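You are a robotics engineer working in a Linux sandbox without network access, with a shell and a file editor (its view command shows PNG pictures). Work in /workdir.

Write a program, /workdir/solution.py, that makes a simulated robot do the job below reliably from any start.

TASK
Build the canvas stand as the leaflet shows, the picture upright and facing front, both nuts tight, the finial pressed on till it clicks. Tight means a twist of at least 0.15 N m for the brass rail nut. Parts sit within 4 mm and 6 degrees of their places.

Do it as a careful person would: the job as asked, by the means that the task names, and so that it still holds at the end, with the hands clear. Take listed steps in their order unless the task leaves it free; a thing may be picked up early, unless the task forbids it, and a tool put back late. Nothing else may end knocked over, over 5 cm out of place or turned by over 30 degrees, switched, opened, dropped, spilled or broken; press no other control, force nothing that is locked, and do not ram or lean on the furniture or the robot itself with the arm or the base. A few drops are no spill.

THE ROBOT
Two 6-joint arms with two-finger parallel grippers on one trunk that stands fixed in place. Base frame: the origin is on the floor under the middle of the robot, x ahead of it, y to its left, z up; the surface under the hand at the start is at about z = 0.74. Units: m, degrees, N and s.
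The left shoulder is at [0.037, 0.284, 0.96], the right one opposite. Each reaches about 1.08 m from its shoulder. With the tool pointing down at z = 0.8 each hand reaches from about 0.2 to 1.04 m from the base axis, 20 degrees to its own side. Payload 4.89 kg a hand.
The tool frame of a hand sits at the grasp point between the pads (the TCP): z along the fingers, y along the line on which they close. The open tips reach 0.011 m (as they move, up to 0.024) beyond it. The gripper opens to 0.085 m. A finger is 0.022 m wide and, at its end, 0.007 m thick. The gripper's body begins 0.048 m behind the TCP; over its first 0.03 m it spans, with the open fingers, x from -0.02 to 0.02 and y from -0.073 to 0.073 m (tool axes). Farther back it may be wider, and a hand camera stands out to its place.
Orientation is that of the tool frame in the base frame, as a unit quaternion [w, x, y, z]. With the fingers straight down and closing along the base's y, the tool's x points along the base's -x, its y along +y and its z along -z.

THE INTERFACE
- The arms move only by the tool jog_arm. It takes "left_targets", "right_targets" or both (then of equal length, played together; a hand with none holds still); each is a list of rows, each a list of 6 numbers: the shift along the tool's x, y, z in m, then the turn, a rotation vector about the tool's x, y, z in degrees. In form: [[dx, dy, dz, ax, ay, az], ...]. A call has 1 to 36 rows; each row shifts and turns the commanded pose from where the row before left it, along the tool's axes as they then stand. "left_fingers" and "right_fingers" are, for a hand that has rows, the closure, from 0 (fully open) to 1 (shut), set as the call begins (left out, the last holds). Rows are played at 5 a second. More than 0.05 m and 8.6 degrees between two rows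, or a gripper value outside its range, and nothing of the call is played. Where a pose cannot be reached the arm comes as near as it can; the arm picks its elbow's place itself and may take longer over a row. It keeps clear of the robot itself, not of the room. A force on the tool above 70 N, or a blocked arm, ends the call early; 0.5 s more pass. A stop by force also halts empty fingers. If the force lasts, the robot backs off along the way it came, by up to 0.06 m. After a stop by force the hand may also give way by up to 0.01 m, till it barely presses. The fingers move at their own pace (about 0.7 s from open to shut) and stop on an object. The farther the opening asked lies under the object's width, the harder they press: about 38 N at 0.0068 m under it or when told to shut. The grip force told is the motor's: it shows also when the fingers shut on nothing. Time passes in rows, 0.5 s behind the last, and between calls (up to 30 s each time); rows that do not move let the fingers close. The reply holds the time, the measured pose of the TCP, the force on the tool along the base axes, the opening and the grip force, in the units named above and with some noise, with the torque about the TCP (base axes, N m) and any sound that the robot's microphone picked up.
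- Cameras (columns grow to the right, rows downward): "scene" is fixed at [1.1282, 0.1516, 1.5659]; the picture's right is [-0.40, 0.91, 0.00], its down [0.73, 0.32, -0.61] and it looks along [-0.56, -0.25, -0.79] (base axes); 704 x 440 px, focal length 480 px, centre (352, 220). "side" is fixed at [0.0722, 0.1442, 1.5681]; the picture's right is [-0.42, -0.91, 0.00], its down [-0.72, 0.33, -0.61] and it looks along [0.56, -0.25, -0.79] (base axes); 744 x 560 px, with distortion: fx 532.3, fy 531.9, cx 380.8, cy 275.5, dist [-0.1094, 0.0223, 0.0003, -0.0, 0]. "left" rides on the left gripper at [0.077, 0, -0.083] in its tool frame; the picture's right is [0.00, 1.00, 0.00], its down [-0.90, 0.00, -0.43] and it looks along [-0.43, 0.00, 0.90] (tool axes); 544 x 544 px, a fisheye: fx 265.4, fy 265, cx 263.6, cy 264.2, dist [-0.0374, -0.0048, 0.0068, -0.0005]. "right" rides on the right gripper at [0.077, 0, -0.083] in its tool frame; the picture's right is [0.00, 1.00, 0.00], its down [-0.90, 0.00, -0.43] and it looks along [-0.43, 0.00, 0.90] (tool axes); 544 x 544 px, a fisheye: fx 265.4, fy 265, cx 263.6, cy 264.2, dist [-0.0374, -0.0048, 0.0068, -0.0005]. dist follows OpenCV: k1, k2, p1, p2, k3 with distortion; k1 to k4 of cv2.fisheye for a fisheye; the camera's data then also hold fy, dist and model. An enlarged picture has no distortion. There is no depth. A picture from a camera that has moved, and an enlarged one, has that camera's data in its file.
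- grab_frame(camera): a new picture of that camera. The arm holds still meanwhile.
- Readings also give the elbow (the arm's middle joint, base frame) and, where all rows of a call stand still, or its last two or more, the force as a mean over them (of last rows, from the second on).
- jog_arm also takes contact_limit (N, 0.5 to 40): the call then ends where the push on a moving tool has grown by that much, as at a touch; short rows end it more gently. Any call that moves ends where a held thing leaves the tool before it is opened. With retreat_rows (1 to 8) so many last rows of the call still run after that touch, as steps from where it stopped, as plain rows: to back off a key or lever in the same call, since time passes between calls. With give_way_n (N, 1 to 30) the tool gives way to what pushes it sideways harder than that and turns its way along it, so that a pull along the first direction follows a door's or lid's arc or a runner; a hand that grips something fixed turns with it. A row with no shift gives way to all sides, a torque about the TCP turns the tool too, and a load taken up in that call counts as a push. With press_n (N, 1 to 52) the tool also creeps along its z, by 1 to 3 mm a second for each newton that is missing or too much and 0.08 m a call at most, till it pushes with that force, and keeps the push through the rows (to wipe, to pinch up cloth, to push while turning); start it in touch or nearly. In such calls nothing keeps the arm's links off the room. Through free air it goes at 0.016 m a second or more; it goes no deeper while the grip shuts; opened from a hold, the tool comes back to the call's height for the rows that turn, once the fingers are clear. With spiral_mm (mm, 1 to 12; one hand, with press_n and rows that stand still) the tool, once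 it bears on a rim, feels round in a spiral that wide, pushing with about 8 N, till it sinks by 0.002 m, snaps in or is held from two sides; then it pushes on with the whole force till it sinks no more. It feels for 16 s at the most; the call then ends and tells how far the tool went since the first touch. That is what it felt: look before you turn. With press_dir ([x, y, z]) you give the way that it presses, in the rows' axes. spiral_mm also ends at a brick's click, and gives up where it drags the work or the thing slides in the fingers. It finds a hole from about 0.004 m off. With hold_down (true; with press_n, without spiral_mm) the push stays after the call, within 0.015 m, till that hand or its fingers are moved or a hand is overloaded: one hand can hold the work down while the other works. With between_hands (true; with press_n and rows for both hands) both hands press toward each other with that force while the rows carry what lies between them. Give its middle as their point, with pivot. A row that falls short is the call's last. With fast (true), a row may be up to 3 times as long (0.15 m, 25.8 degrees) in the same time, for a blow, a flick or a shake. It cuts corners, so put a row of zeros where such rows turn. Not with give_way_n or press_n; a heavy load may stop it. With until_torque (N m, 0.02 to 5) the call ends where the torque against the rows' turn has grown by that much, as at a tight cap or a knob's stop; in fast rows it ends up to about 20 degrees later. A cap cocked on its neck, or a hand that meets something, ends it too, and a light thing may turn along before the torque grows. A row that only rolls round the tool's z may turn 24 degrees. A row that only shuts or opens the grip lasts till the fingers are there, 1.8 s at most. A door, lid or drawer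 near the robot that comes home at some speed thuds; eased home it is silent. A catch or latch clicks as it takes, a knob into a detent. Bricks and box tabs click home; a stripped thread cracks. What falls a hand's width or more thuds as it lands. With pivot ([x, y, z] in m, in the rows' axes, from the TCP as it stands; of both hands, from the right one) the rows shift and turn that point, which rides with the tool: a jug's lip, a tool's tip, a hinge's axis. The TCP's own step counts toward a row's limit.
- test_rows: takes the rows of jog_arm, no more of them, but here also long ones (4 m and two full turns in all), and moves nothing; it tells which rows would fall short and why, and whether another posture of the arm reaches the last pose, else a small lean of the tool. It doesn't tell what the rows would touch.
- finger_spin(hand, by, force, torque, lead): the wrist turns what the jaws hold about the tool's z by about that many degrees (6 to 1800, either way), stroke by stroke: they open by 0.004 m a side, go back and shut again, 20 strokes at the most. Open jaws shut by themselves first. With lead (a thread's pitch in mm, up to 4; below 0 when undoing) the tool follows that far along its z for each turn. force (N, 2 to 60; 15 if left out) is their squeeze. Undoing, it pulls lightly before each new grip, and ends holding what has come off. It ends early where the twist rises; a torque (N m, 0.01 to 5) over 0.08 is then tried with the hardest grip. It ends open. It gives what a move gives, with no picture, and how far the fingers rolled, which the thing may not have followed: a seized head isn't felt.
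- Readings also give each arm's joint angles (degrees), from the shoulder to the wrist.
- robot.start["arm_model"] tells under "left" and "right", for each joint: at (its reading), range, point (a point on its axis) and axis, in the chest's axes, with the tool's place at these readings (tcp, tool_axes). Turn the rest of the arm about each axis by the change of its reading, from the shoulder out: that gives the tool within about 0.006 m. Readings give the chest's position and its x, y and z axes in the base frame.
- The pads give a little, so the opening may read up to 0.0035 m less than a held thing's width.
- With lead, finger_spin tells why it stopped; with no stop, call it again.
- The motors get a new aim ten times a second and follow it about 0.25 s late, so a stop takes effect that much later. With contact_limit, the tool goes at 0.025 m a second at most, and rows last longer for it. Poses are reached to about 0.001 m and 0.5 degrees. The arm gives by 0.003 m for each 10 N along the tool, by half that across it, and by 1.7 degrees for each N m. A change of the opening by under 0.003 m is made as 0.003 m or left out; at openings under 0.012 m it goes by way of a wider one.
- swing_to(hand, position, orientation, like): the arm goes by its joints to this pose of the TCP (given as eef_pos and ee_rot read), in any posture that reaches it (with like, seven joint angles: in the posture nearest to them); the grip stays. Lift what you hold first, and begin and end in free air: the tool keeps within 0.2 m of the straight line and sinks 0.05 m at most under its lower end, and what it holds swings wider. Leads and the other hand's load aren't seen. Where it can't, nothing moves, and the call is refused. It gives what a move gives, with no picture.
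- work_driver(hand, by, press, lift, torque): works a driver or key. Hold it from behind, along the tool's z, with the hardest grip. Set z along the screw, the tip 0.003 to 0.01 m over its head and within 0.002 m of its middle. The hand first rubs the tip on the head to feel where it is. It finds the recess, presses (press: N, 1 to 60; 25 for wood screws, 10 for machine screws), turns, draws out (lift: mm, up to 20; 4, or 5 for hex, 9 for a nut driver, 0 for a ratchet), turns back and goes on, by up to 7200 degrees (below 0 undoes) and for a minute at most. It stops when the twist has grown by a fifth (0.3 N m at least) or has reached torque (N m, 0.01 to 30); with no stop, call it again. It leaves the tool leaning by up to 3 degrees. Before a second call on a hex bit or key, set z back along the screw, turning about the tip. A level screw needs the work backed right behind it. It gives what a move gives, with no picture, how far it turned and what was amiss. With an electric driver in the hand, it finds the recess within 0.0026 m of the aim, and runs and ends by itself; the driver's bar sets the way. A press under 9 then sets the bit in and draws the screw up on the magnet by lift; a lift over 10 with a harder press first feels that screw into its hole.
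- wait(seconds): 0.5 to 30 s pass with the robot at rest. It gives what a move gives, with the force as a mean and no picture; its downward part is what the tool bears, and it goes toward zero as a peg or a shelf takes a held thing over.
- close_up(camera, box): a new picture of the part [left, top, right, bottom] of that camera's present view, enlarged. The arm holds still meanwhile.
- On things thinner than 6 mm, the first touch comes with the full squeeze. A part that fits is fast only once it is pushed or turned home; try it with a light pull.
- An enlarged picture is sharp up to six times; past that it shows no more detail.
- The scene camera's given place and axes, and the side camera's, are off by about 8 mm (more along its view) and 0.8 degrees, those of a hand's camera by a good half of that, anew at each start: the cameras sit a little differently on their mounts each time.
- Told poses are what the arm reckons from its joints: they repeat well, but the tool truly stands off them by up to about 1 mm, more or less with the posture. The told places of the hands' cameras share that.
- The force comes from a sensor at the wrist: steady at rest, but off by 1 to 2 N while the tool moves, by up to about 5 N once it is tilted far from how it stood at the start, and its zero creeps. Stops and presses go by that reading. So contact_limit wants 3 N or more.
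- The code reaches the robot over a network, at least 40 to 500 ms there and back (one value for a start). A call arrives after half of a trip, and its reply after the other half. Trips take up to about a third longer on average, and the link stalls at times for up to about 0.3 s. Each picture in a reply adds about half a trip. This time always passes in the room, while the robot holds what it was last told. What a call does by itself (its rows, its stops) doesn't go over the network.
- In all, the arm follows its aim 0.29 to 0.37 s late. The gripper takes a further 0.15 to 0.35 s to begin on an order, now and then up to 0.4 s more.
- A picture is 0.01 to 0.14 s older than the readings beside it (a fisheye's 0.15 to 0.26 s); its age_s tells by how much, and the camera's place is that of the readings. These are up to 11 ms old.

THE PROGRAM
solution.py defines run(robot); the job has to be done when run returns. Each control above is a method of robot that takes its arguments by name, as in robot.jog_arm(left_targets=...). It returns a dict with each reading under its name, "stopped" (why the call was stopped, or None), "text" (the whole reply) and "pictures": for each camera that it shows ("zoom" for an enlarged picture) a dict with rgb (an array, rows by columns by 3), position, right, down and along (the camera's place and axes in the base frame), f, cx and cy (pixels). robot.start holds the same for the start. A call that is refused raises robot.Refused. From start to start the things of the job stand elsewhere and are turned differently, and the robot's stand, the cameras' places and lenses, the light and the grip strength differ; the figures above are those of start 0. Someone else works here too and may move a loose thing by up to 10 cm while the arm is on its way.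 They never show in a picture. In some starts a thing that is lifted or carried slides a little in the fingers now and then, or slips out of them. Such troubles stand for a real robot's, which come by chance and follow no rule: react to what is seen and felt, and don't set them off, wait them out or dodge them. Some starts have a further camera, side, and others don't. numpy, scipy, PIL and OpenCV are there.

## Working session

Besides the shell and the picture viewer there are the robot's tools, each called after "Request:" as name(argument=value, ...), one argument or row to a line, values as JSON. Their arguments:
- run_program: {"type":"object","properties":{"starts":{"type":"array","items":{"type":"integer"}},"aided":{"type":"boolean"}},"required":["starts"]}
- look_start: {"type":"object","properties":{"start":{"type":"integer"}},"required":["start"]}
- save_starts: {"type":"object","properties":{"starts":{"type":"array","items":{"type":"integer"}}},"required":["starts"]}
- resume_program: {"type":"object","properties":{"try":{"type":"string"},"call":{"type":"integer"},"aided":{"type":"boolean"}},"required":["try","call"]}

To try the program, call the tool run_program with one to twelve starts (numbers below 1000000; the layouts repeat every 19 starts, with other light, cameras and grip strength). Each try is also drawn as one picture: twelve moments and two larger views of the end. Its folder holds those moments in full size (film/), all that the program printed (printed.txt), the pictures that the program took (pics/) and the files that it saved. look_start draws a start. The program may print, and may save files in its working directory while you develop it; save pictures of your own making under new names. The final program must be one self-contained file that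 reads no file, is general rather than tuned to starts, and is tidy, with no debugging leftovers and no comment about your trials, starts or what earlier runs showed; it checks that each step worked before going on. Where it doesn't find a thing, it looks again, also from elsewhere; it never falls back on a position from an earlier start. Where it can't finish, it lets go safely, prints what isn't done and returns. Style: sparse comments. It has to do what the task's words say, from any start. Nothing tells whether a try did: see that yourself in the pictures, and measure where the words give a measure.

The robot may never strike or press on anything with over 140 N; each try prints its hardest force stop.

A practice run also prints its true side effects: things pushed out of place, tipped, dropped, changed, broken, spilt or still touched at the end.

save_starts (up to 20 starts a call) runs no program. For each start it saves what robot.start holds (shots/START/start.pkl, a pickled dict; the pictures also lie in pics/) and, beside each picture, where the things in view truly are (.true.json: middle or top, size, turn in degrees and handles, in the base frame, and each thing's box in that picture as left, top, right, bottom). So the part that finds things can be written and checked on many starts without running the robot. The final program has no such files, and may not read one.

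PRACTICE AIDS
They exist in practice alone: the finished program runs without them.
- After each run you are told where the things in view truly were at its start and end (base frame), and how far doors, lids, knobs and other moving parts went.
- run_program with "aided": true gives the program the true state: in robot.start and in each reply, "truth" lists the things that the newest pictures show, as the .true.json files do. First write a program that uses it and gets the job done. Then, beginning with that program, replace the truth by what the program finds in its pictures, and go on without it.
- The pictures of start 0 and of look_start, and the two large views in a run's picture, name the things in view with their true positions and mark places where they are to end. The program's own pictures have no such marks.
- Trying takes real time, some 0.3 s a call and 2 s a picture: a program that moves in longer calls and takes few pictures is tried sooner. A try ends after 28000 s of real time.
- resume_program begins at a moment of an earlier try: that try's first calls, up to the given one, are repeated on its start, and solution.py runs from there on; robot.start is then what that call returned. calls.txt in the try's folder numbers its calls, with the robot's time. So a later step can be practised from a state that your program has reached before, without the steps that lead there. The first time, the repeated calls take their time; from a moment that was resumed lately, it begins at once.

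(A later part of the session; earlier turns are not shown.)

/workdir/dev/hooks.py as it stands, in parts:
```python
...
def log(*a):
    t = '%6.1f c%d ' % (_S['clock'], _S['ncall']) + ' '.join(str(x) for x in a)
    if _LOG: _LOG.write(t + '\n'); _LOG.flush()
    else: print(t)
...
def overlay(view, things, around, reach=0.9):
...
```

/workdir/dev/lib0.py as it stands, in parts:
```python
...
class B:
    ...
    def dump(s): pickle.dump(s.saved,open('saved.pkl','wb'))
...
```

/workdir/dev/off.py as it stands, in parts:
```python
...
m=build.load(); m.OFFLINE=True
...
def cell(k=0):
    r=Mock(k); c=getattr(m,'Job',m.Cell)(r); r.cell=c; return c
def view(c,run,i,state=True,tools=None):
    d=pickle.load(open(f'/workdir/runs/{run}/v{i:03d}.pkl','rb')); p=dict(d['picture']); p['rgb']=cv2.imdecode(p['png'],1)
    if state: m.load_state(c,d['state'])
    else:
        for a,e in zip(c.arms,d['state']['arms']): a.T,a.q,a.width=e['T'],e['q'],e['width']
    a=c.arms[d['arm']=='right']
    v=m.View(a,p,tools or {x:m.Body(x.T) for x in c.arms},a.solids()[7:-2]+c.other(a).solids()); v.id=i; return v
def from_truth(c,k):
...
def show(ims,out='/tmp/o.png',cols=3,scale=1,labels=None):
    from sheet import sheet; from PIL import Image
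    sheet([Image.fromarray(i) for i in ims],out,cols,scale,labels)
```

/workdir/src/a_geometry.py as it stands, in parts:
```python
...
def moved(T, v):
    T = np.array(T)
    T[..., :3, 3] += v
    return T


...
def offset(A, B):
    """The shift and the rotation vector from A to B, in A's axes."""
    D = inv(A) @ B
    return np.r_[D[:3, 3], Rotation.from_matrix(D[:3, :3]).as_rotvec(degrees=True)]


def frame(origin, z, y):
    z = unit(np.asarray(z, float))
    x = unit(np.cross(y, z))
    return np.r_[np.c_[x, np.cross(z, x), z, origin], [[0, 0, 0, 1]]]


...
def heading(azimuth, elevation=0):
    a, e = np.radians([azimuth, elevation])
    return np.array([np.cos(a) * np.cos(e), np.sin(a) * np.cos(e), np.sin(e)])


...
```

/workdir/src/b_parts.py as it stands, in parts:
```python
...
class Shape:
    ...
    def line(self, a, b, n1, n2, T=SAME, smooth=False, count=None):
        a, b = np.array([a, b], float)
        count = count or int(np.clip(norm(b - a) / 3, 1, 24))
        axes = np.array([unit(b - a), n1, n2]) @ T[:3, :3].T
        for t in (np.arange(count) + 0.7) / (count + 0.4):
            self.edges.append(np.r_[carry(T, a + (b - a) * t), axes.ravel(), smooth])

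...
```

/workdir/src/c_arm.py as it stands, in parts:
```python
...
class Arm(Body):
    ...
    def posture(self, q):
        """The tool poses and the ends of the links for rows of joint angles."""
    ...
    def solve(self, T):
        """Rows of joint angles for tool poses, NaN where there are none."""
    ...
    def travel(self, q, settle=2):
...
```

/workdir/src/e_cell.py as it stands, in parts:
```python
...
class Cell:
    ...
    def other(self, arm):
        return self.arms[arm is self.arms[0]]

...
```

```bash
cd /workdir && cat src/e_cell.py dev/hooks.py dev/t_survey.py dev/off.py dev/build.py
```

```text
# The work place: what is known to be where, and how it is found

ROBOT = [box((-150, 180), (-600, 600), (0, 790)), rod((0, 0, 700), (0, 0, 1800), 70), box((-900, -260), (-2000, 2000), (0, 3000))]
LOOSE = ('canvas', 'ledge', 'mast', 'rail', 'upright', 'upright', 'clamp', 'pot', 'nut', 'nut', 'finial', 'peg', 'peg')
WORK_AREA = box((170, 1100), (-600, 500), (-1, 1))


def patch(centre, half):
    return np.array([centre + half * heading(a) for a in range(0, 360, 45)])


def grid(area, pitch):
    xs, ys = (np.arange(-h, h + 0.1, pitch) for h in area.half[:2])
    return carry(area.T, np.stack(np.meshgrid(xs, ys, [0.0]), -1).reshape(-1, 3))


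def overhead(ways, tools):
    return 4 * (1 - ways[:, 2])


class Cell:
    def __init__(self, robot):
        self.robot = robot
        self.arms = [Arm(self, 'left', 1), Arm(self, 'right', -1)]
        self.table, self.things, self.foot, self.mat = Body(shift(0, 0, 740)), [], None, WORK_AREA
        self.clutter = [box((170, 1600), (-1200, 1200), (0, 300))]

    def call(self, tool, **arguments):
        reply = getattr(self.robot, tool)(**arguments)
        for arm in self.arms:
            arm.read(reply)
        return reply

    def other(self, arm):
        return self.arms[arm is self.arms[0]]

    def top(self, sink=0):
        return box((-2000, 2000), (-2000, 2000), (-500, -sink), self.table.T)

    def standing(self, *skip):
        return (ROBOT + [s.at(self.table.T) for s in self.clutter]
                + [s for t in self.things if t not in skip for s in t.solids()])

    def obstacles(self, *skip):
        return [self.top()] + self.standing(*skip)

    def look(self, targets):
        """One picture from each arm in targets, of the points given there."""
        tools, views = {arm: Body(arm.T) for arm in self.arms}, []
        for arm, points in targets.items():
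            picture = self.robot.close_up(camera=arm.name, box=arm.window(points))['pictures']['zoom']
            views.append(View(arm, picture, tools, arm.solids()[7:-2] + self.other(arm).solids()))
            arm.trim, arm.T = arm.trim @ inv(arm.T) @ tools[arm].T, tools[arm].T
        return views

    def vantage(self, arms, points, ranges, wish, ignore=(), avoid=None, aim=14):
        """The arm and the posture from which a camera sees the points best; wish prices the directions and poses."""
        az, el, roll, far = np.array(list(itertools.product(
            range(0, 360, 20), (10, 22, 35, 50, 65, 78, 89), range(0, 360, 30), ranges))).T
        ahead = about(2, az) @ about(1, -90 - el)
        ways, cameras = -ahead[:, :, 2], np.tile(SAME, (len(az), 1, 1))
        cameras[:, :3, :3] = ahead @ about(2, roll) @ turn(-aim, 0, 0)[:3, :3]
        cameras[:, :3, 3] = points.mean(0) + far[:, None] * ways
        screens = [s for t in self.things if t not in ignore for s in t.solids()]
        found = []
        for arm in arms:
            tools = cameras @ inv(arm.lens.T)
            q, others = arm.solve(tools), avoid or []
            cost = wish(ways, tools) + arm.effort(q) + np.abs(q - arm.q).max(1) / 150 + np.abs(far / ranges[0] - 1)
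            order = np.argsort(cost)[:min(np.isfinite(cost).sum(), 1200)]
            balls, solids, here = arm.outline(arm.width), self.obstacles() + others, []
            for batch in np.array_split(order, len(order) // 60 + 1):
                for i in batch[arm.room(q[batch], balls, solids) > 24]:
                    if not here or cost[i] < min(here)[0]:
                        here.append((cost[i] + 4 * hidden(cameras[i, :3, 3], points, screens + others, 3).mean(), i))
                if here and cost[batch[-1]] >= min(here)[0]:
                    break
            found += [(c, arm, q[i]) for c, i in sorted(here)[:1]]
        if not found:
            raise Trouble('no place to look from')
        return min(found, key=lambda f: f[0])[1:]

    def make_way(self, arm, postures):
        """Sends the other arm to rest if it is near any of the arm's postures."""
        other = self.other(arm)
        load = arm.held and (arm.held.shape, arm.held.T)
        if arm.room(postures, arm.outline(arm.width, load), other.solids()).min() < 29:
            other.travel(other.rest)

    def go(self, arm, q, settle=2):
        self.make_way(arm, q)
        try:
            arm.travel(q, settle)
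        except Slipped:
            raise
        except Trouble:
            self.other(arm).travel(self.other(arm).rest)
            arm.travel(q, settle)

    def inspect(self, points, ranges, wish=overhead, arms=None, **options):
        arm, q = self.vantage(arms or [a for a in self.arms if not a.held], points, ranges, wish, **options)
        self.go(arm, q, 3)
        return self.look({arm: points})[0]

    def locate(self, shape, views, area, known, rests=None, pitch=4):
        """The best match for a part in the views, as a thing with its score."""
        spots, rated, solids = grid(area.at(self.table.T), pitch), [], [s for t in known for s in t.solids()]
        for view in views:
            view.prepare(known)
            for rest in rests or shape.rests[:1]:
                rated += view.search(shape, rest, spots, pitch)
        tried, results = [], []
        for pose, _ in sorted(rated, key=lambda r: -r[1]):
            marks = carry(pose, [shape.middle + shape.radius / 3 * e for e in (Z, -Z, Y)[:2 + (shape.spins == 1)]])
            if any(norm(marks - m, axis=1).max() < 3 * pitch for m in tried):
                continue
            tried.append(marks)
            if clearance(solids, carry(pose, shape.balls[None, :, :3]), shape.balls[:, 3])[0] < -2 * pitch:
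                continue
            thing = Thing(shape, inv(self.table.T) @ pose, self.table)
            near = [v for v in views if v.inside(v.project(thing.middle), 10)]
            slack = [Knob(v.tools[v.arm], [0.5, 0.5, 0.5, 0, 0, 0], start=v.told) for v in near]
            score = fit(near, [thing], [lying(thing)] + slack, known, pitch * np.array([1.2, 0.8, 0.5, 0.3, 0.25]))[thing]
            for knob in slack:
                knob.body.T = knob.start
            results.append((thing, score))
            if len(results) == 6:
                break
        return max(results, key=lambda r: r[1].share + 0.5 * r[1].worst, default=(None, Score(0, 0, 0)))

    def find_landmarks(self):
        for x, y in ((620, -60), (500, -250), (750, -200), (500, 200), (800, 200)):
            view = self.inspect(patch(np.array([x, y, 740]), 400), (640, 580, 700), aim=18)
            foot, score = self.locate(SHAPES['foot'], [view], WORK_AREA, [], pitch=6)
            if score.share < 0.55:
                continue
            near = box((-330, 330), (-330, 330), (-1, 1), shift(*foot.T[:3, 3]))
            leaflet, score = self.locate(SHAPES['leaflet'], [view], near, [foot], pitch=8)
            if score.share > 0.5:
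                self.foot, self.things = foot, [foot, leaflet]
                self.clutter = [box((170, 1600), (-1200, 1200), (0, 200)), box((-300, 300), (20, 700), (0, 275), leaflet.T)]
                return view
        raise Trouble('the foot and the leaflet were not found')

    def calibrate(self):
        """Finds how the hand cameras sit, and the table's height, from views of the foot."""
        foot, views, knobs = self.foot, [], []
        points = carry(foot.pose, foot.shape.corners)
        for arm in self.arms:
            before = []
            for height in (1, 1, 0.7, 0.7, 0.7):
                def wish(ways, tools):
                    alike = [np.exp(((tools[:, :3, :3] * T[:3, :3]).sum((1, 2)) - 3) / 1.2) for T in before]
                    return 6 * np.abs(ways[:, 2] - height) + 4 * sum(alike)

                view = self.inspect(points, (330, 400, 470), wish, [arm], ignore=[foot])
                before.append(arm.T)
                knob, seen = Knob(view.tools[arm], [6, 6, 6, 0.5, 0.5, 0.5]), self.spot_foot(view)
                view.tools[arm].T = foot.pose @ inv(seen) @ view.tools[arm].T
                if fit([view], [foot], [knob], self.things, (6, 4, 3, 2, 1.3, 1))[foot].share > 0.5:
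                    views.append(view)
                    knobs.append(knob)
            if sum(v.arm is arm for v in views) < 3:
                raise Trouble('the %s camera could not be calibrated' % arm.name)
        for knob in knobs:
            knob.sigma = np.array([0.5, 0.5, 0.5, 0.06, 0.06, 0.06])
        knobs += [Knob(arm.lens, [4, 4, 4, 0.5, 0.5, 0.5]) for arm in self.arms]
        knobs += [Knob(self.table, [0, 0, 3, 0, 0, 0]), lying(foot, 10, 0, 0)]
        fit(views, [foot], knobs, self.things, (2, 2, 1.5, 1, 1, 0.9))

    def spot_foot(self, view):
        """The foot's pose, roughly, where one view shows it within a few centimetres of the known one."""
        view.prepare([])
        places = grid(box((-24, 24), (-24, 24), (-1, 1)), 3)
        poses = np.concatenate([moved(np.tile(self.foot.pose @ turn(0, 0, a), (len(places), 1, 1)), places)
                                for a in (-2, 0, 2)])
        return view.best(self.foot.shape.edges, poses, 6, 1)[0][0]

    def find_mat(self, view):
        """The blue mat round the foot. Off it, the table is taken to be cluttered."""
        pitch, area = 5, box((100, 1200), (-650, 550), (-1, 1))
        points = grid(area.at(self.table.T), pitch).reshape(-1, int(2 * area.half[0] / pitch) + 1, 3)
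        r, g, b = np.moveaxis(view.rgb, 2, 0)
        blue = np.uint8(view.sample((view.warmth() < COOL) & (g > r + 0.2 * (b - r)) & (b > g), points))
        blue = cv2.morphologyEx(blue, cv2.MORPH_OPEN, np.ones((3, 3)))
        count, labels = cv2.connectedComponents(cv2.dilate(blue | (self.foot.solids()[0].distance(points) < 9), np.ones((9, 9))))
        nearest = norm(points - self.foot.middle, axis=2).argmin()
        T = self.things[1].T
        inside = carry(inv(T), points[(labels == labels.flat[nearest]) & (blue > 0)])
        inside = np.r_[inside, carry(inv(T) @ self.foot.T, self.foot.shape.corners)]
        (x0, y0, _), (x1, y1, _) = np.percentile(inside, (0.1, 99.9), 0)
        self.mat = box((x0, x1), (y0, min(y1, -96)), (-1, 1), T)

    def survey(self):
        for arm in self.arms:
            arm.line(moved(arm.T, max(1130 - arm.T[2, 3], 0) * Z), 45)
        overview = self.find_landmarks()
        self.calibrate()
        leaflet = self.things[1]
        fit([overview], [leaflet], [lying(leaflet)], self.things, (12, 8, 5, 3, 2))
        self.find_mat(overview)
        area = Solid(self.mat.T, self.mat.half + [70, 30, 0], False)
        count = int(area.half[0] // 130) + 1
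        views = [self.inspect(patch(carry(self.table.T @ area.T, (x, 0, 0)), 225), (470, 420, 530), aim=18)
                 for x in np.linspace(-1, 1, count) * (area.half[0] - 170)]
        for name in LOOSE:
            thing, score = self.locate(SHAPES[name], views, area, self.things)
            if score.share > 0.5:
                self.things.append(thing)
                if name == 'canvas':
                    self.things.append(Thing(SHAPES['block'], thing.T @ shift(0, 0, -8), self.table))
        (x0, y0, _), (x1, y1, _) = -area.half, area.half
        self.clutter = [box((x0 - 600, x0), (-900, 900), (0, 70), area.T), box((x1, x1 + 600), (-900, 900), (0, 70), area.T),
                        box((-900, 900), (y1, y1 + 900), (0, 70), area.T), self.clutter[1]]
# ---- dev hooks (not in the final program)
import pickle as _pk, time as _tm, os as _os, traceback as _tb
np.set_printoptions(precision=1, suppress=True, linewidth=220)
_LOG = open('log.txt', 'w') if not globals().get('OFFLINE') else None
_S = dict(clock=0, nv=0, nf=0, ncall=0, cell=None, t0=_tm.time())
def log(*a):
    t = '%6.1f c%d ' % (_S['clock'], _S['ncall']) + ' '.join(str(x) for x in a)
    if _LOG: _LOG.write(t + '\n'); _LOG.flush()
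    else: print(t)
def tname(b):
    return b.shape.name if hasattr(b, 'shape') else getattr(b, 'name', 'lens' if isinstance(b.parent, Arm) else 'tool')
def dump_state(c):
    def ref(p): return ('arm', p.name) if isinstance(p, Arm) else ('table',) if p is c.table else ('thing', c.things.index(p))
    return dict(table=c.table.T, mat=tuple(c.mat), clutter=[tuple(s) for s in c.clutter],
                things=[dict(name=t.shape.name, T=t.T, parent=ref(t.parent), up=t.up, level=t.level, seat=t.seat and t.seat.label) for t in c.things],
                arms=[dict(T=a.T, q=a.q, width=a.width, lens=a.lens.T, trim=a.trim, grasp=a.grasp and tuple(a.grasp)) for a in c.arms])
def load_state(c, d, arms=True):
    c.table.T = d['table']; c.mat = Solid(*d['mat']); c.clutter = [Solid(*s) for s in d['clutter']]
    c.things = [Thing(SHAPES[t['name']], t['T'], c.table) for t in d['things']]
    c.foot = c.things[0] if c.things else None
    for a, e in zip(c.arms, d['arms']):
        a.lens.T = e['lens']; a.grasp = e['grasp'] and Grip(*e['grasp']); a.held = None
        if arms: a.T, a.q, a.width, a.trim = e['T'], e['q'], e['width'], e['trim']
    for t, e in zip(c.things, d['things']):
        p = e['parent']; t.up, t.level = e['up'], e['level']
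        if p[0] == 'arm': t.parent = c.arms[p[1] == 'right']; t.parent.held = t
        if p[0] == 'thing': t.parent = c.things[p[1]]
        if e['seat']:
            t.seat = [s for s in c.seats if s.label == e['seat']][0]; t.seat.part = t
def overlay(view, things, around, reach=0.9):
    im = cv2.resize(view.raw, None, fx=1.5, fy=1.5, interpolation=cv2.INTER_CUBIC)
    for t in things:
        e = view.visible(t, around)
        if len(e) < 1: continue
        m = view.match(t.chain(view.tools)[-1][1], e, reach)
        for uv, g in zip(view.project(m.points), m.good):
            cv2.circle(im, tuple(int(((x + .5) * 1.5 - .5) * 8) for x in uv), 11, (0, 255, 0) if g else (255, 0, 60), -1, 16, 3)
    return im
def save_jpg(name, im): cv2.imwrite(name, im[..., ::-1], [1, 88])
_vi = View.__init__
def _vinit(self, arm, picture, tools, hands):
    _vi(self, arm, picture, tools, hands); self.raw = np.ascontiguousarray(picture['rgb']); self.id = _S['nv']; _S['nv'] += 1; _S['ncall'] += 1
    if _LOG:
        d = {k: v for k, v in picture.items() if k != 'rgb'}; d['png'] = cv2.imencode('.png', self.raw)[1]
        _pk.dump(dict(picture=d, arm=arm.name, state=dump_state(arm.cell)), open('v%03d.pkl' % self.id, 'wb'))
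        log('view', self.id, arm.name, 'f', self.f, 'eye', self.camera[:3, 3], 'faint %.1f' % self.faint, 'cam-tcp', offset(arm.T, self.told)[:3])
View.__init__ = _vinit
_fit = fit; _quiet = [0]
def fit(views, things, knobs, around, *a, **k):
    t0 = _tm.process_time(); before = [kn.body.T for kn in knobs]; r = _fit(views, things, knobs, around, *a, **k)
    if not _quiet[0]:
        log('fit', _S['nf'], 'views', [v.id for v in views], ' '.join('%s(%.2f %.2f %d)' % (tname(t), *r[t]) for t in things), '%.1fs' % (_tm.process_time() - t0))
        log('      ', ' '.join('%s%s' % (tname(kn.body), np.array2string(kn.value(), precision=2, floatmode='fixed', sign='+').replace(' ', ',')) for kn in knobs))
        if _LOG:
            for v in views: save_jpg('f%03d_%03d.jpg' % (_S['nf'], v.id), overlay(v, things, around))
        _S['nf'] += 1
    return r
_loc = Cell.locate
def _locate(self, shape, views, area, known, *a, **k):
    t0 = _tm.process_time(); _quiet[0] += 1
    try: t, s = _loc(self, shape, views, area, known, *a, **k)
    finally: _quiet[0] -= 1
    log('locate', shape.name, [v.id for v in views], '(%.2f %.2f %d)' % tuple(s), t and t.middle, t and t.pose[:3, 0].round(2).tolist(), t and t.up, '%.1fs' % (_tm.process_time() - t0))
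    return t, s
Cell.locate = _locate
_call = Cell.call
def _ccall(self, tool, **k):
    _S['cell'] = self; r = _call(self, tool, **k); _S['clock'] = r['clock']; _S['ncall'] += 1
    h = k.get('hand') or ('left' if 'left_targets' in k else 'right'); a = self.arms[h == 'right']
    rows = np.array(k.get(h + '_targets', [[0] * 6])); extra = {x: y for x, y in k.items() if 'targets' not in x}
    tail = [l for l in r['text'].split('\n') if not l.startswith(('left', 'right', 'chest', 'clock'))]
    log('  ', tool, h[0], len(rows), 'd', rows[:, :3].sum(0) * 1000, extra or '', '->', a.T[:3, 3], 'F', a.force, 'M', r[h + '_wrist_torque'], 'w %.1f/%.0f' % (a.width, a.squeeze),
        ' '.join(tail).replace('the force on the tool changed by as much as was asked; the commanded pose now lies on the row\'s line, as far along as the tool got', 'TOUCH'))
    return r
Cell.call = _ccall
def wrap(cls, name, show=lambda self, r, *a, **k: ''):
    f = getattr(cls, name)
    def g(self, *a, **k):
        t0 = _tm.process_time()
        try: r = f(self, *a, **k)
        except Trouble as e:
            log('!!', name, type(e).__name__, e); raise
        log(name, show(self, r, *a, **k), '%.1fs' % (_tm.process_time() - t0)); return r
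    setattr(cls, name, g)
wrap(Cell, 'vantage', lambda s, r, *a, **k: '%s %s' % (r[0].name, r[1].round()))
wrap(Arm, 'route', lambda s, r, *a, **k: '%s %d legs' % (s.name, len(r)))
wrap(Cell, 'find_mat', lambda s, r, *a, **k: '%s %s' % (s.mat.T[:3, 3], s.mat.half))
def run(robot):
    c = Cell(robot)
    try: c.survey()
    except Exception: log(_tb.format_exc())
    _pk.dump(dump_state(c), open('state_survey.pkl', 'wb'))
    print(_S['clock'], 'cpu', _tm.process_time(), 'wall', _tm.time() - _S['t0'], len(c.things), _os.getcwd(), _os.cpu_count())
"""offline helpers: m = module with hooks; mock robot"""
import sys,pickle,os,numpy as np,cv2,time
sys.path.insert(0,'/workdir/dev')
import build,truth
m=build.load(); m.OFFLINE=True
exec(compile(open('/workdir/dev/hooks.py').read(),'dev/hooks.py','exec'),m.__dict__)
for f in ('hooks2',):
    if os.path.exists(f'/workdir/dev/{f}.py'): exec(compile(open(f'/workdir/dev/{f}.py').read(),f,'exec'),m.__dict__)
from scipy.spatial.transform import Rotation as Rot
class Mock:
    def __init__(s,k=0): s.start=truth.start(k); s.r=dict(s.start); s.r.update(stopped=None,text='',clock=0); s.rows=0
    def jog_arm(s,**k):
        for a in s.cell.arms:
            if a.name+'_targets' not in k: continue
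            T=a.T@m.inv(a.trim); rows=k[a.name+'_targets']; assert 1<=len(rows)<=36
            for r in rows:
                r=np.array(r,float); assert m.norm(r[:3])<=.05 and m.norm(r[3:])<=8.6,r
                T=T@m.twist(r*np.repeat([1000,1],3))
            q=a.solve(T)[0]
            if np.isfinite(q).all(): s.r[a.name+'_joint angles']=np.insert(q,2,0)
            s.r[a.name+'_eef_pos']=T[:3,3]/1000; s.r[a.name+'_ee_rot']=np.roll(Rot.from_matrix(T[:3,:3]).as_quat(),1)
            s.r['clock']+=len(rows)*.2+.8
            if a.name+'_fingers' in k: s.r[a.name+'_gripper_width']=.0855*(1-k[a.name+'_fingers'])
        return s.r
def cell(k=0):
    r=Mock(k); c=getattr(m,'Job',m.Cell)(r); r.cell=c; return c
def view(c,run,i,state=True,tools=None):
    d=pickle.load(open(f'/workdir/runs/{run}/v{i:03d}.pkl','rb')); p=dict(d['picture']); p['rgb']=cv2.imdecode(p['png'],1)
    if state: m.load_state(c,d['state'])
    else:
        for a,e in zip(c.arms,d['state']['arms']): a.T,a.q,a.width=e['T'],e['q'],e['width']
    a=c.arms[d['arm']=='right']
    v=m.View(a,p,tools or {x:m.Body(x.T) for x in c.arms},a.solids()[7:-2]+c.other(a).solids()); v.id=i; return v
def from_truth(c,k):
    c.things=[]; L=truth.load(k); out=[]
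    foot=[t for t in L if t['name']=='easel foot'][0]
    L.sort(key=lambda t:(t is not foot,t['name']!='leaflet',abs(t['centre'][1]-foot['centre'][1])))
    nl=0
    for t in L:
        n=t['name'].split()[-1]; s=m.SHAPES[n]; x,y=np.array(t['centre'][:2])*1000
        if n=='leaflet':
            nl+=1
            if nl>1: continue
        T=m.shift(x,y,0)@m.turn(0,0,t['yaw'])
        if n in('upright','mast'): T=T@m.shift(0,0,s.corners[:,1].max())@m.turn(-90,0,0)@m.shift(*-s.middle)
        else: T=T@s.rests[0]
        c.things.append(m.Thing(s,T,c.table))
    c.foot=c.things[0]; lf=c.things[1].T
    fx,fy=c.foot.T[:2,3]
    c.mat=m.box((-360,360),(-175,175),(-1,1),m.shift(fx,fy+50,0)@m.turn(0,0,180))
    return c
def show(ims,out='/tmp/o.png',cols=3,scale=1,labels=None):
    from sheet import sheet; from PIL import Image
    sheet([Image.fromarray(i) for i in ims],out,cols,scale,labels)
import glob,sys,os
os.chdir('/workdir')
def core(): return '\n\n'.join(open(f).read().rstrip()+'\n' for f in sorted(glob.glob('src/*.py')))
def load():
    import types
    m=types.ModuleType('sol'); sys.modules['sol']=m
    for f in sorted(glob.glob('src/*.py')): exec(compile(open(f).read(),f,'exec'),m.__dict__)
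    return m
if __name__=='__main__':
    s=core()
    for f in sys.argv[1:]: s+='\n\n'+(open(f).read() if os.path.exists(f) else f)+'\n'
    open('solution.py','w').write(s); print(len(s.splitlines()),'lines')
```

```bash
cd /workdir && for k in 0 1 2 5 10 14; do echo == $k; grep -E "locate|find_mat|Trouble|Error|!!" runs/010_start$k/log.txt | cut -c1-200 | head -8; done; ls runs/010_start0 | head -80; cat dev/truth.py
```

```text
== 0
   5.2 c4 locate foot [0] (0.82 0.78 282) [ 591.  -185.9  768. ] [-1.0, -0.04, -0.0] [0. 0. 1.] 3.8s
   5.2 c4 locate leaflet [0] (0.57 0.02 25) [ 879.7 -259.8  863.7] [0.97, -0.26, 0.0] [0. 0. 1.] 1.3s
  73.8 c29 find_mat [ 547.2 -341.4    0.7] [363.9  71.1   1. ] 0.0s
  86.2 c37 locate canvas [11, 12, 13, 14] (0.43 0.13 50) [ 553.  -346.5  838.3] [1.0, 0.0, -0.0] [-0.  0.  1.] 5.3s
  86.2 c37 locate ledge [11, 12, 13, 14] (0.43 0.22 233) [ 406.3 -240.   752.1] [-0.0, -1.0, -0.0] [-0. -0.  1.] 7.0s
  86.2 c37 locate mast [11, 12, 13, 14] (0.37 0.28 69) [ 526.8 -333.4  746.3] [-0.0, 1.0, -0.0] [ 0.  1. -0.] 8.6s
  86.2 c37 locate rail [11, 12, 13, 14] (0.38 0.30 103) [ 476.7 -331.7  747.7] [1.0, 0.0, -0.0] [-0.  0.  1.] 7.0s
  86.2 c37 locate upright [11, 12, 13, 14] (0.42 0.31 84) [ 246.  -156.7  747.5] [-0.91, 0.42, 0.0] [ 0.  1. -0.] 6.3s
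== 1
   5.9 c4 locate foot [0] (0.77 0.68 263) [ 655.1 -158.1  767.2] [-1.0, 0.09, 0.0] [0. 0. 1.] 4.0s
   5.9 c4 locate leaflet [0] (0.70 0.00 21) [605.1   5.1 862.9] [-1.0, -0.0, -0.0] [0. 0. 1.] 1.4s
  70.6 c25 find_mat [635.   71.2  -0.1] [345.   31.1   1. ] 0.0s
  84.1 c33 locate canvas [11, 12, 13, 14] (0.28 0.00 62) [873.9  85.9 837.7] [1.0, 0.0, 0.0] [0. 0. 1.] 2.5s
  84.1 c33 locate ledge [11, 12, 13, 14] (0.28 0.01 81) [905.1  23.6 751.3] [-1.0, -0.0, 0.0] [-0. -0.  1.] 3.1s
  84.1 c33 locate mast [11, 12, 13, 14] (0.30 0.06 39) [937.4  31.6 745.8] [-0.0, 1.0, 0.0] [0. 1. 0.] 3.7s
  84.1 c33 locate rail [11, 12, 13, 14] (0.27 0.03 53) [884.9  36.1 746.8] [-1.0, -0.0, -0.0] [-0. -0.  1.] 2.9s
  84.1 c33 locate upright [11, 12, 13, 14] (0.43 0.03 85) [896.3  33.8 747. ] [0.0, -1.0, 0.0] [-0.  1. -0.] 3.1s
== 2
   5.4 c4 locate foot [0] (0.82 0.75 282) [ 547.1 -131.6  767.1] [-1.0, 0.02, -0.0] [0. 0. 1.] 3.5s
   5.4 c4 locate leaflet [0] (0.55 0.00 12) [ 609.2 -302.9  862.9] [1.0, 0.0, -0.0] [0. 0. 1.] 1.3s
  68.3 c26 find_mat [ 551.6 -354.1   -0.2] [334.   44.4   1. ] 0.0s
  80.7 c34 locate canvas [11, 12, 13, 14] (0.23 0.16 42) [ 340.6 -352.2  837.7] [0.0, -1.0, 0.0] [ 0. -0.  1.] 3.3s
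  80.7 c34 locate ledge [11, 12, 13, 14] (0.24 0.16 81) [ 375.6 -348.3  750.6] [0.13, -0.99, 0.0] [ 0. -0.  1.] 3.7s
  80.7 c34 locate mast [11, 12, 13, 14] (0.29 0.23 30) [ 175.2 -410.4  745.4] [1.0, 0.0, -0.0] [-0.  1.  0.] 3.5s
  80.7 c34 locate rail [11, 12, 13, 14] (0.25 0.18 52) [ 354.9 -336.2  746.3] [0.0, -1.0, -0.0] [ 0. -0.  1.] 3.0s
  80.7 c34 locate upright [11, 12, 13, 14] (0.28 0.22 63) [ 360.1 -348.5  746.3] [-0.99, -0.17, -0.0] [ 0.  1. -0.] 3.4s
== 5
   4.7 c4 locate foot [0] (0.83 0.81 284) [ 562.9 -172.   767.4] [-1.0, 0.03, -0.0] [0. 0. 1.] 3.8s
   4.7 c4 locate leaflet [0] (0.54 0.01 25) [ 829.5 -268.2  863.1] [0.94, -0.34, 0.0] [0. 0. 1.] 1.4s
    raise Trouble('the %s arm did not get where it was sent' % self.name)
<run_path>.Trouble: the left arm did not get where it was sent
    raise Trouble('the %s arm did not get where it was sent' % self.name)
<run_path>.Trouble: the left arm did not get where it was sent
== 10
   5.4 c4 locate foot [0] (0.68 0.49 201) [ 697.6 -116.   767.4] [-1.0, 0.0, -0.0] [0. 0. 1.] 3.8s
   5.4 c4 locate leaflet [0] (0.63 0.00 17) [ 695.6 -335.8  863.1] [1.0, 0.01, -0.0] [0. 0. 1.] 1.5s
  67.2 c26 find_mat [ 689.6 -370.8    0.1] [332.2  61.5   1. ] 0.0s
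  80.1 c34 locate canvas [11, 12, 13, 14] (0.57 0.19 50) [ 420.9 -282.2  837.7] [0.26, -0.96, 0.0] [-0. -0.  1.] 4.3s
  80.1 c34 locate ledge [11, 12, 13, 14] (0.16 0.09 73) [ 747.1 -460.2  751.2] [-1.0, -0.0, -0.0] [ 0. -0.  1.] 3.5s
  80.1 c34 locate mast [11, 12, 13, 14] (0.30 0.23 85) [ 770.1 -454.2  745.7] [-0.0, -1.0, 0.0] [-0.  1.  0.] 4.2s
  80.1 c34 locate rail [11, 12, 13, 14] (0.24 0.16 89) [ 713.9 -453.8  746.7] [-1.0, -0.01, -0.0] [ 0. -0.  1.] 2.8s
  80.1 c34 locate upright [11, 12, 13, 14] (0.27 0.19 73) [ 691.1 -458.9  746.8] [-0.01, 1.0, 0.0] [ 0.  1. -0.] 2.6s
== 14
   4.2 c4 locate foot [0] (0.86 0.80 294) [628.5 -13.4 767.1] [1.0, 0.05, 0.0] [0. 0. 1.] 3.7s
   4.2 c4 locate leaflet [0] (0.68 0.00 17) [337.4 -87.4 862.8] [0.0, -1.0, -0.0] [0. 0. 1.] 1.6s
  67.2 c26 find_mat [222.8  -7.6  -0.2] [197.5  17.8   1. ] 0.0s
  75.6 c32 locate canvas [11, 12, 13] (0.46 0.07 47) [188.5 138.5 837.1] [0.0, -1.0, -0.0] [ 0. -0.  1.] 1.3s
  75.6 c32 locate ledge [11, 12, 13] (0.33 0.06 191) [187.4 -22.4 750.5] [0.0, -1.0, 0.0] [ 0. -0.  1.] 1.6s
  75.6 c32 locate mast [11, 12, 13] (0.46 0.30 63) [175.3 128.6 745.1] [-1.0, -0.0, 0.0] [ 0.  1. -0.] 1.7s
  75.6 c32 locate rail [11, 12, 13] (0.33 0.18 28) [175.  247.1 746.1] [0.06, 1.0, 0.0] [-0.  0.  1.] 1.6s
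  75.6 c32 locate upright [11, 12, 13] (0.35 0.10 87) [173.9  86.2 746.1] [-1.0, -0.0, -0.0] [ 0.  1. -0.] 1.7s
calls.txt
f000_001.jpg
f001_002.jpg
f002_003.jpg
f003_004.jpg
f004_005.jpg
f005_006.jpg
f006_007.jpg
f007_008.jpg
f008_009.jpg
f009_010.jpg
f010_001.jpg
f010_002.jpg
f010_003.jpg
f010_004.jpg
f010_005.jpg
f010_006.jpg
f010_007.jpg
f010_008.jpg
f010_009.jpg
f010_010.jpg
f011_000.jpg
film
film.png
log.txt
pics
printed.txt
solution.py
state_survey.pkl
v000.pkl
v001.pkl
v002.pkl
v003.pkl
v004.pkl
v005.pkl
v006.pkl
v007.pkl
v008.pkl
v009.pkl
v010.pkl
v011.pkl
v012.pkl
v013.pkl
v014.pkl
import json,glob,pickle
def load(s):
    T={}
    for f in glob.glob(f'/workdir/shots/{s}/pics/*.true.json'):
        for t in json.load(open(f))['things']:
            T[(t['name'],tuple(t['centre']))]=t
    return [T[k] for k in sorted(T)]
def start(s): return pickle.load(open(f'/workdir/shots/{s}/start.pkl','rb'))
```

View /workdir/start0/pics/000_scene.png

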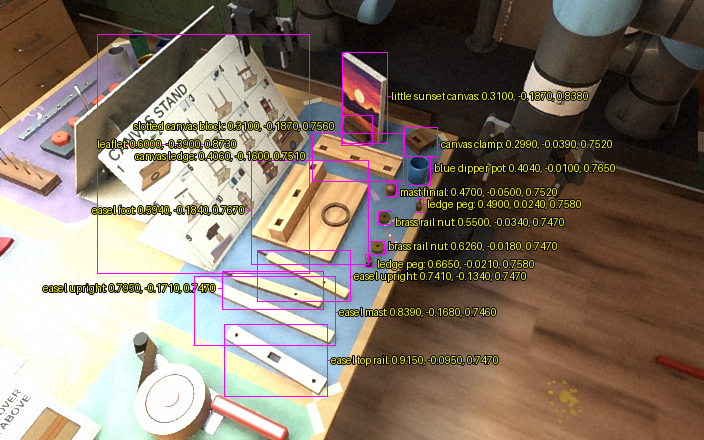

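```bash
cd /workdir && tail -12 runs/010_start5/log.txt | cut -c1-330; grep -n "jog_arm" runs/010_start5/log.txt | tail -6 | cut -c1-400; cat > /tmp/a.py <<'E'
import sys; sys.path.insert(0,'/workdir/dev')
from off import *
ims=[]
for k in (0,1,2,5,10,14):
    c=cell(k); v=view(c,f'010_start{k}',0); from_truth(c,k)
    ims.append(m.overlay(v,c.things[:2],c.things,3))
show(ims,scale=0.7)
E
python3 /tmp/a.py
```

```text
  File "solution.py", line 1019, in calibrate
    view = self.inspect(points, (330, 400, 470), wish, [arm], ignore=[foot])
  File "solution.py", line 965, in inspect
    self.go(arm, q, 3)
    ~~~~~~~^^^^^^^^^^^
  File "solution.py", line 961, in go
    arm.travel(q, settle)
    ~~~~~~~~~~^^^^^^^^^^^
  File "solution.py", line 617, in travel
    raise Trouble('the %s arm did not get where it was sent' % self.name)
<run_path>.Trouble: the left arm did not get where it was sent

29:  26.4 c12    jog_arm l 5 d [-20.2   4.7 -37.5]  -> [ 331.6 -209.9 1001.7] F [ 0.7  0.  -0.5] M [0.03, 0.04, -0.05] w 85.1/0 
31:  27.4 c13    jog_arm l 5 d [-20.2   4.7 -37.5]  -> [ 331.6 -209.9 1001.7] F [ 1.1  0.  -0.4] M [0.02, 0.1, -0.05] w 85.1/0 
33:  28.3 c14    jog_arm l 5 d [-20.2   4.7 -37.5]  -> [ 331.6 -209.9 1001.7] F [ 0.9  0.1 -0.6] M [0.02, 0.06, -0.06] w 85.1/0 
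35:  29.3 c15    jog_arm l 5 d [-20.2   4.7 -37.5]  -> [ 331.6 -209.9 1001.7] F [ 1.   0.2 -0.4] M [0.01, 0.08, -0.07] w 85.1/0 
37:  30.4 c16    jog_arm l 5 d [-20.2   4.7 -37.5]  -> [ 331.6 -209.9 1001.7] F [ 0.9 -0.1 -0.4] M [0.03, 0.08, -0.04] w 85.1/0 
39:  31.3 c17    jog_arm l 5 d [-20.2   4.7 -37.5]  -> [ 331.6 -209.9 1001.7] F [ 0.9  0.  -0.7] M [0.03, 0.05, -0.05] w 85.1/0 
```

View /tmp/o.png

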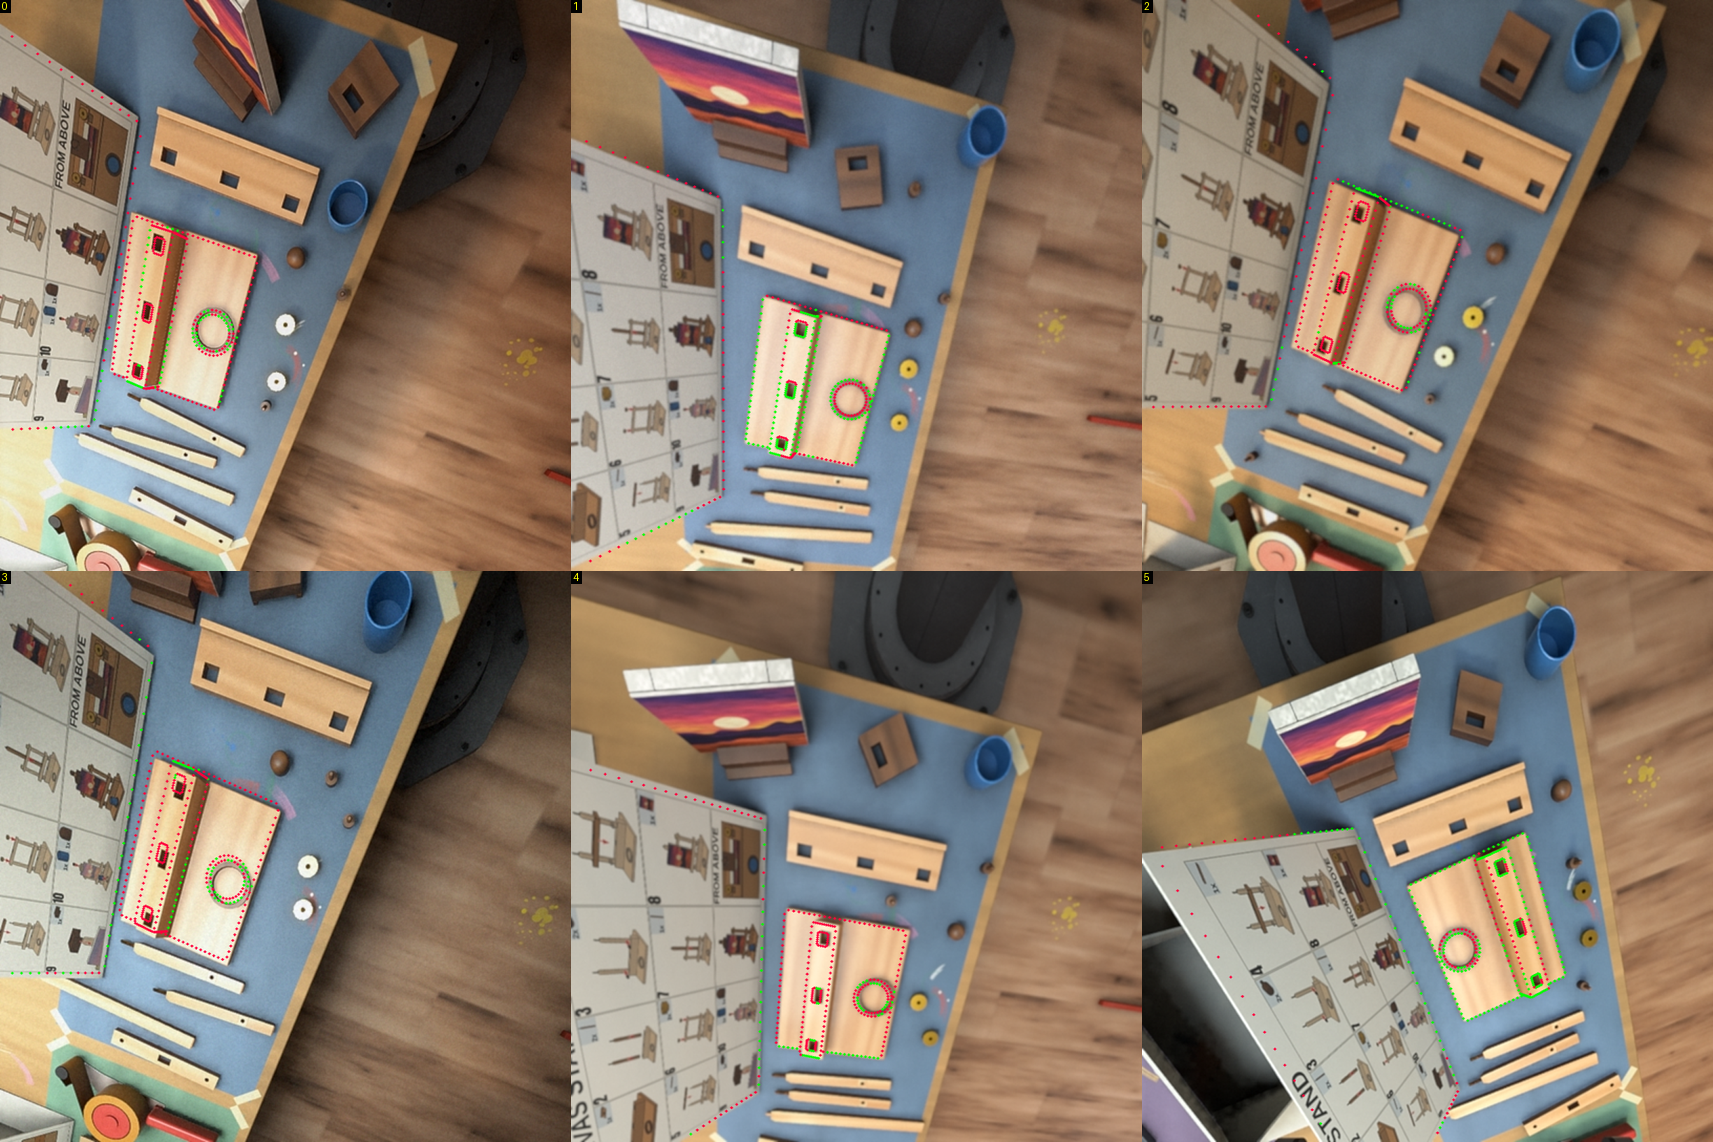

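```bash
cd /workdir && sed -n 20,33p runs/010_start5/log.txt | cut -c1-260; tail -12 runs/010_start5/calls.txt | cut -c1-600
```

```text
  19.6 c8        tool[+12.00,,+3.15,,+5.11,,+0.18,,+0.40,,+0.06]
  19.6 c8 vantage left [  74.   30.   85.  119.  140. -119.] 0.0s
  19.6 c8 route right 1 legs 0.0s
  22.1 c9    jog_arm r 7 d [ 169.8  -53.2 -100.3]  -> [ 400.6 -479.4 1230.5] F [-0.2 -0.1 -0.6] M [0.01, -0.01, 0.02] w 85.1/0 
  22.1 c9 route left 1 legs 0.0s
  24.5 c10    jog_arm l 13 d [-148.4  -30.7 -121.8]  -> [ 331.6 -209.9 1001.6] F [ 0.8  0.  -0.3] M [0.02, 0.08, -0.05] w 85.1/0 
  24.5 c10 route left 1 legs 0.0s
  25.5 c11    jog_arm l 5 d [-20.1   4.6 -37.6]  -> [ 331.6 -209.9 1001.7] F [ 1.   0.3 -0.6] M [-0.01, 0.07, -0.09] w 85.1/0 
  25.5 c11 route left 1 legs 0.0s
  26.4 c12    jog_arm l 5 d [-20.2   4.7 -37.5]  -> [ 331.6 -209.9 1001.7] F [ 0.7  0.  -0.5] M [0.03, 0.04, -0.05] w 85.1/0 
  26.4 c12 route left 1 legs 0.0s
  27.4 c13    jog_arm l 5 d [-20.2   4.7 -37.5]  -> [ 331.6 -209.9 1001.7] F [ 1.1  0.  -0.4] M [0.02, 0.1, -0.05] w 85.1/0 
  27.4 c13 route left 1 legs 0.0s
  28.3 c14    jog_arm l 5 d [-20.2   4.7 -37.5]  -> [ 331.6 -209.9 1001.7] F [ 0.9  0.1 -0.6] M [0.02, 0.06, -0.06] w 85.1/0 
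6 13.1 s close_up
7 19.6 s jog_arm
8 19.7 s close_up
9 22.1 s jog_arm
10 24.5 s jog_arm
11 25.5 s jog_arm
12 26.4 s jog_arm
13 27.4 s jog_arm
14 28.3 s jog_arm
15 29.3 s jog_arm
16 30.4 s jog_arm
17 31.3 s jog_arm
```

View /workdir/runs/010_start5/film.png

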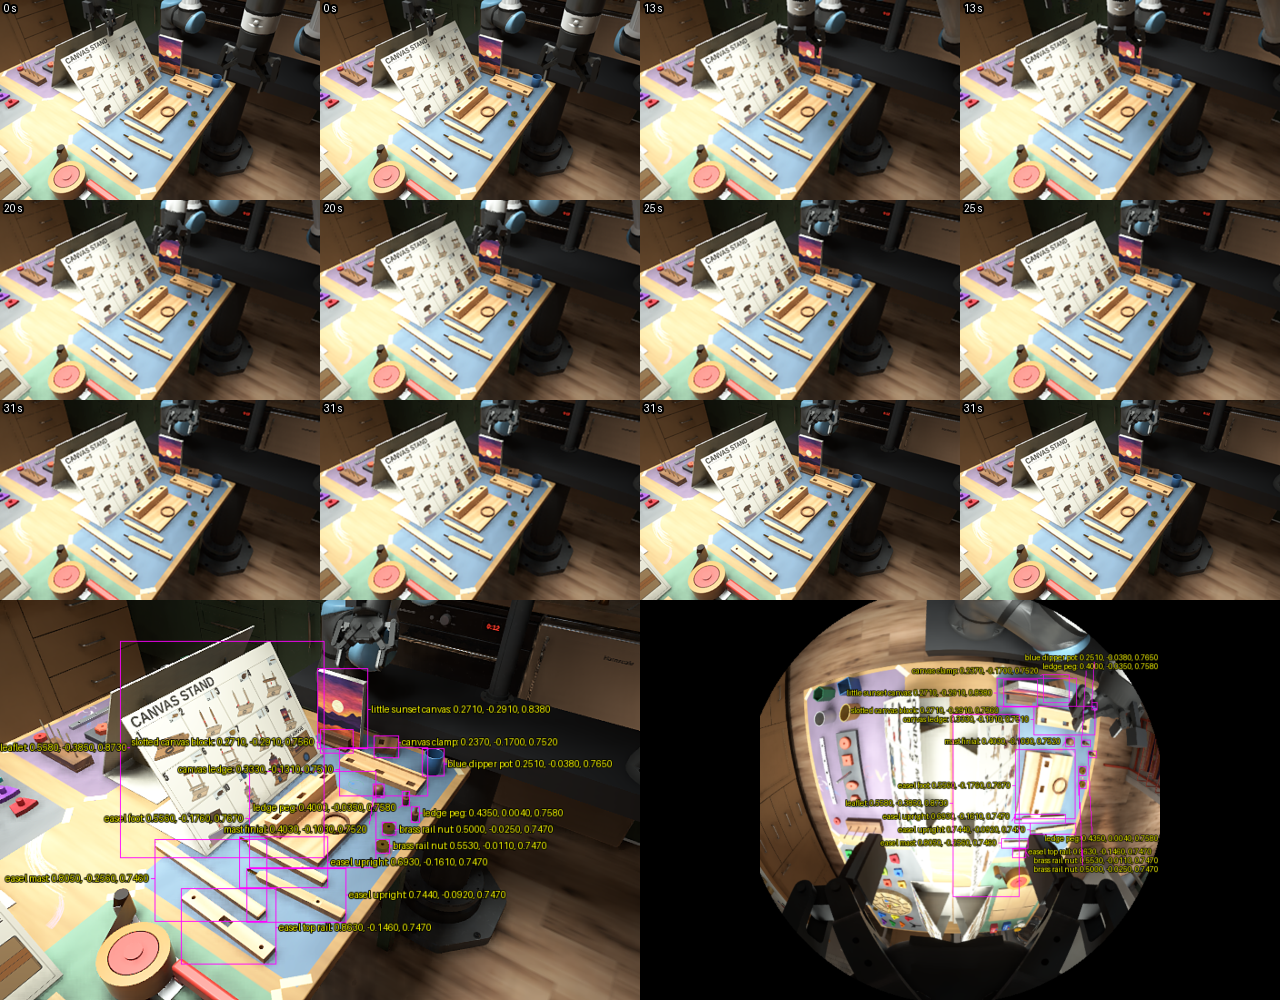

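```bash
cd /workdir && cat > dev/t_self.py <<'E'
def run(robot):
    c = Cell(robot); rng = np.random.default_rng(1); out = []
    for arm in c.arms:
        arm.line(moved(arm.T, max(1130 - arm.T[2, 3], 0) * Z), 45)
    for arm in c.arms:
        o = c.other(arm)
        o.travel(o.solve(frame((300, 750 * o.side, 1230), -Z, Y))[0]); arm.travel(arm.rest)
        n = 0
        while n < 170:
            p = np.array([rng.uniform(180, 1000), rng.uniform(-450, 350), rng.uniform(760, 1300)])
            if n % 2: p[0] = rng.uniform(180, 500)
            z = -heading(rng.uniform(0, 360), rng.uniform(5, 90))
            q = arm.solve(frame(p, z, rng.normal(size=3)))[0]
            if not np.isfinite(q).all(): continue
            if n % 3 and q[0] < 50: continue
            qs = np.linspace(arm.q, q, 37)[1:]; P = list(arm.posture(qs)[0])
            rows = [(offset(a, b) * np.repeat([0.001, 1], 3)).tolist() for a, b in zip([arm.T] + P, P)]
            n += 1
            try: r = robot.test_rows(**{arm.name + '_targets': rows})
            except robot.Refused as e: log('refused', e); continue
            out.append((arm.name, qs, o.q.copy(), r['text']))
            log(arm.name, q.round(), r['text'].replace('\n', ' | ')[:400])
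    _pk.dump(out, open('self.pkl', 'wb'))
E
python3 dev/build.py dev/hooks.py dev/t_self.py
```

```text
1193 lines
```

Request:
run_program(
  starts=[5],
)

```text
start 5: the program ran to its end; ended at 64 s after 346 calls; force stops 0; side effects: none; picture: runs/011_start5/film.png
truly, at the start (base frame, m): easel foot middle [0.556, -0.176, 0.767], turned 178.0 degrees; easel upright middle [0.693, -0.161, 0.747], turned -180.0 degrees; ledge peg middle [0.435, 0.004, 0.758], turned -97.0 degrees; easel upright middle [0.744, -0.092, 0.747], turned -177.0 degrees; ledge peg middle [0.4, -0.035, 0.758], turned -54.0 degrees; canvas ledge middle [0.333, -0.131, 0.751], turned -90.0 degrees; easel top rail middle [0.863, -0.146, 0.747], turned 87.0 degrees; easel mast middle [0.805, -0.256, 0.746], turned 177.0 degrees; little sunset canvas middle [0.271, -0.291, 0.838], turned 90.0 degrees; canvas clamp middle [0.237, -0.17, 0.752], turned -159.0 degrees; blue dipper pot middle [0.251, -0.038, 0.765], turned -37.0 degrees; brass rail nut middle [0.553, -0.011, 0.747], turned 122.0 degrees; brass rail nut middle [0.5, -0.025, 0.747], turned 90.0 degrees; mast finial middle [0.403, -0.103, 0.752], turned 100.0 degrees; leaflet middle [0.558, -0.385, 0.873], turned -179.0 degrees; leaflet middle [0.505, -0.589, 0.873], turned 0.0 degrees
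truly, at the end (base frame, m): easel foot middle [0.556, -0.176, 0.767], turned 178.0 degrees; easel upright middle [0.693, -0.161, 0.747], turned -180.0 degrees; ledge peg middle [0.435, 0.004, 0.758], turned -97.0 degrees; easel upright middle [0.744, -0.092, 0.747], turned -177.0 degrees; ledge peg middle [0.4, -0.035, 0.758], turned -54.0 degrees; canvas ledge middle [0.333, -0.131, 0.751], turned -90.0 degrees; easel top rail middle [0.863, -0.146, 0.747], turned 87.0 degrees; easel mast middle [0.805, -0.256, 0.746], turned 177.0 degrees; little sunset canvas middle [0.271, -0.291, 0.838], turned 90.0 degrees; canvas clamp middle [0.237, -0.17, 0.752], turned -159.0 degrees; blue dipper pot middle [0.251, -0.038, 0.765], turned -37.0 degrees; brass rail nut middle [0.553, -0.011, 0.747], turned 122.0 degrees; brass rail nut middle [0.5, -0.025, 0.747], turned 90.0 degrees; mast finial middle [0.403, -0.103, 0.752], turned 100.0 degrees; leaflet middle [0.505, -0.589, 0.873], turned 0.0 degrees
```

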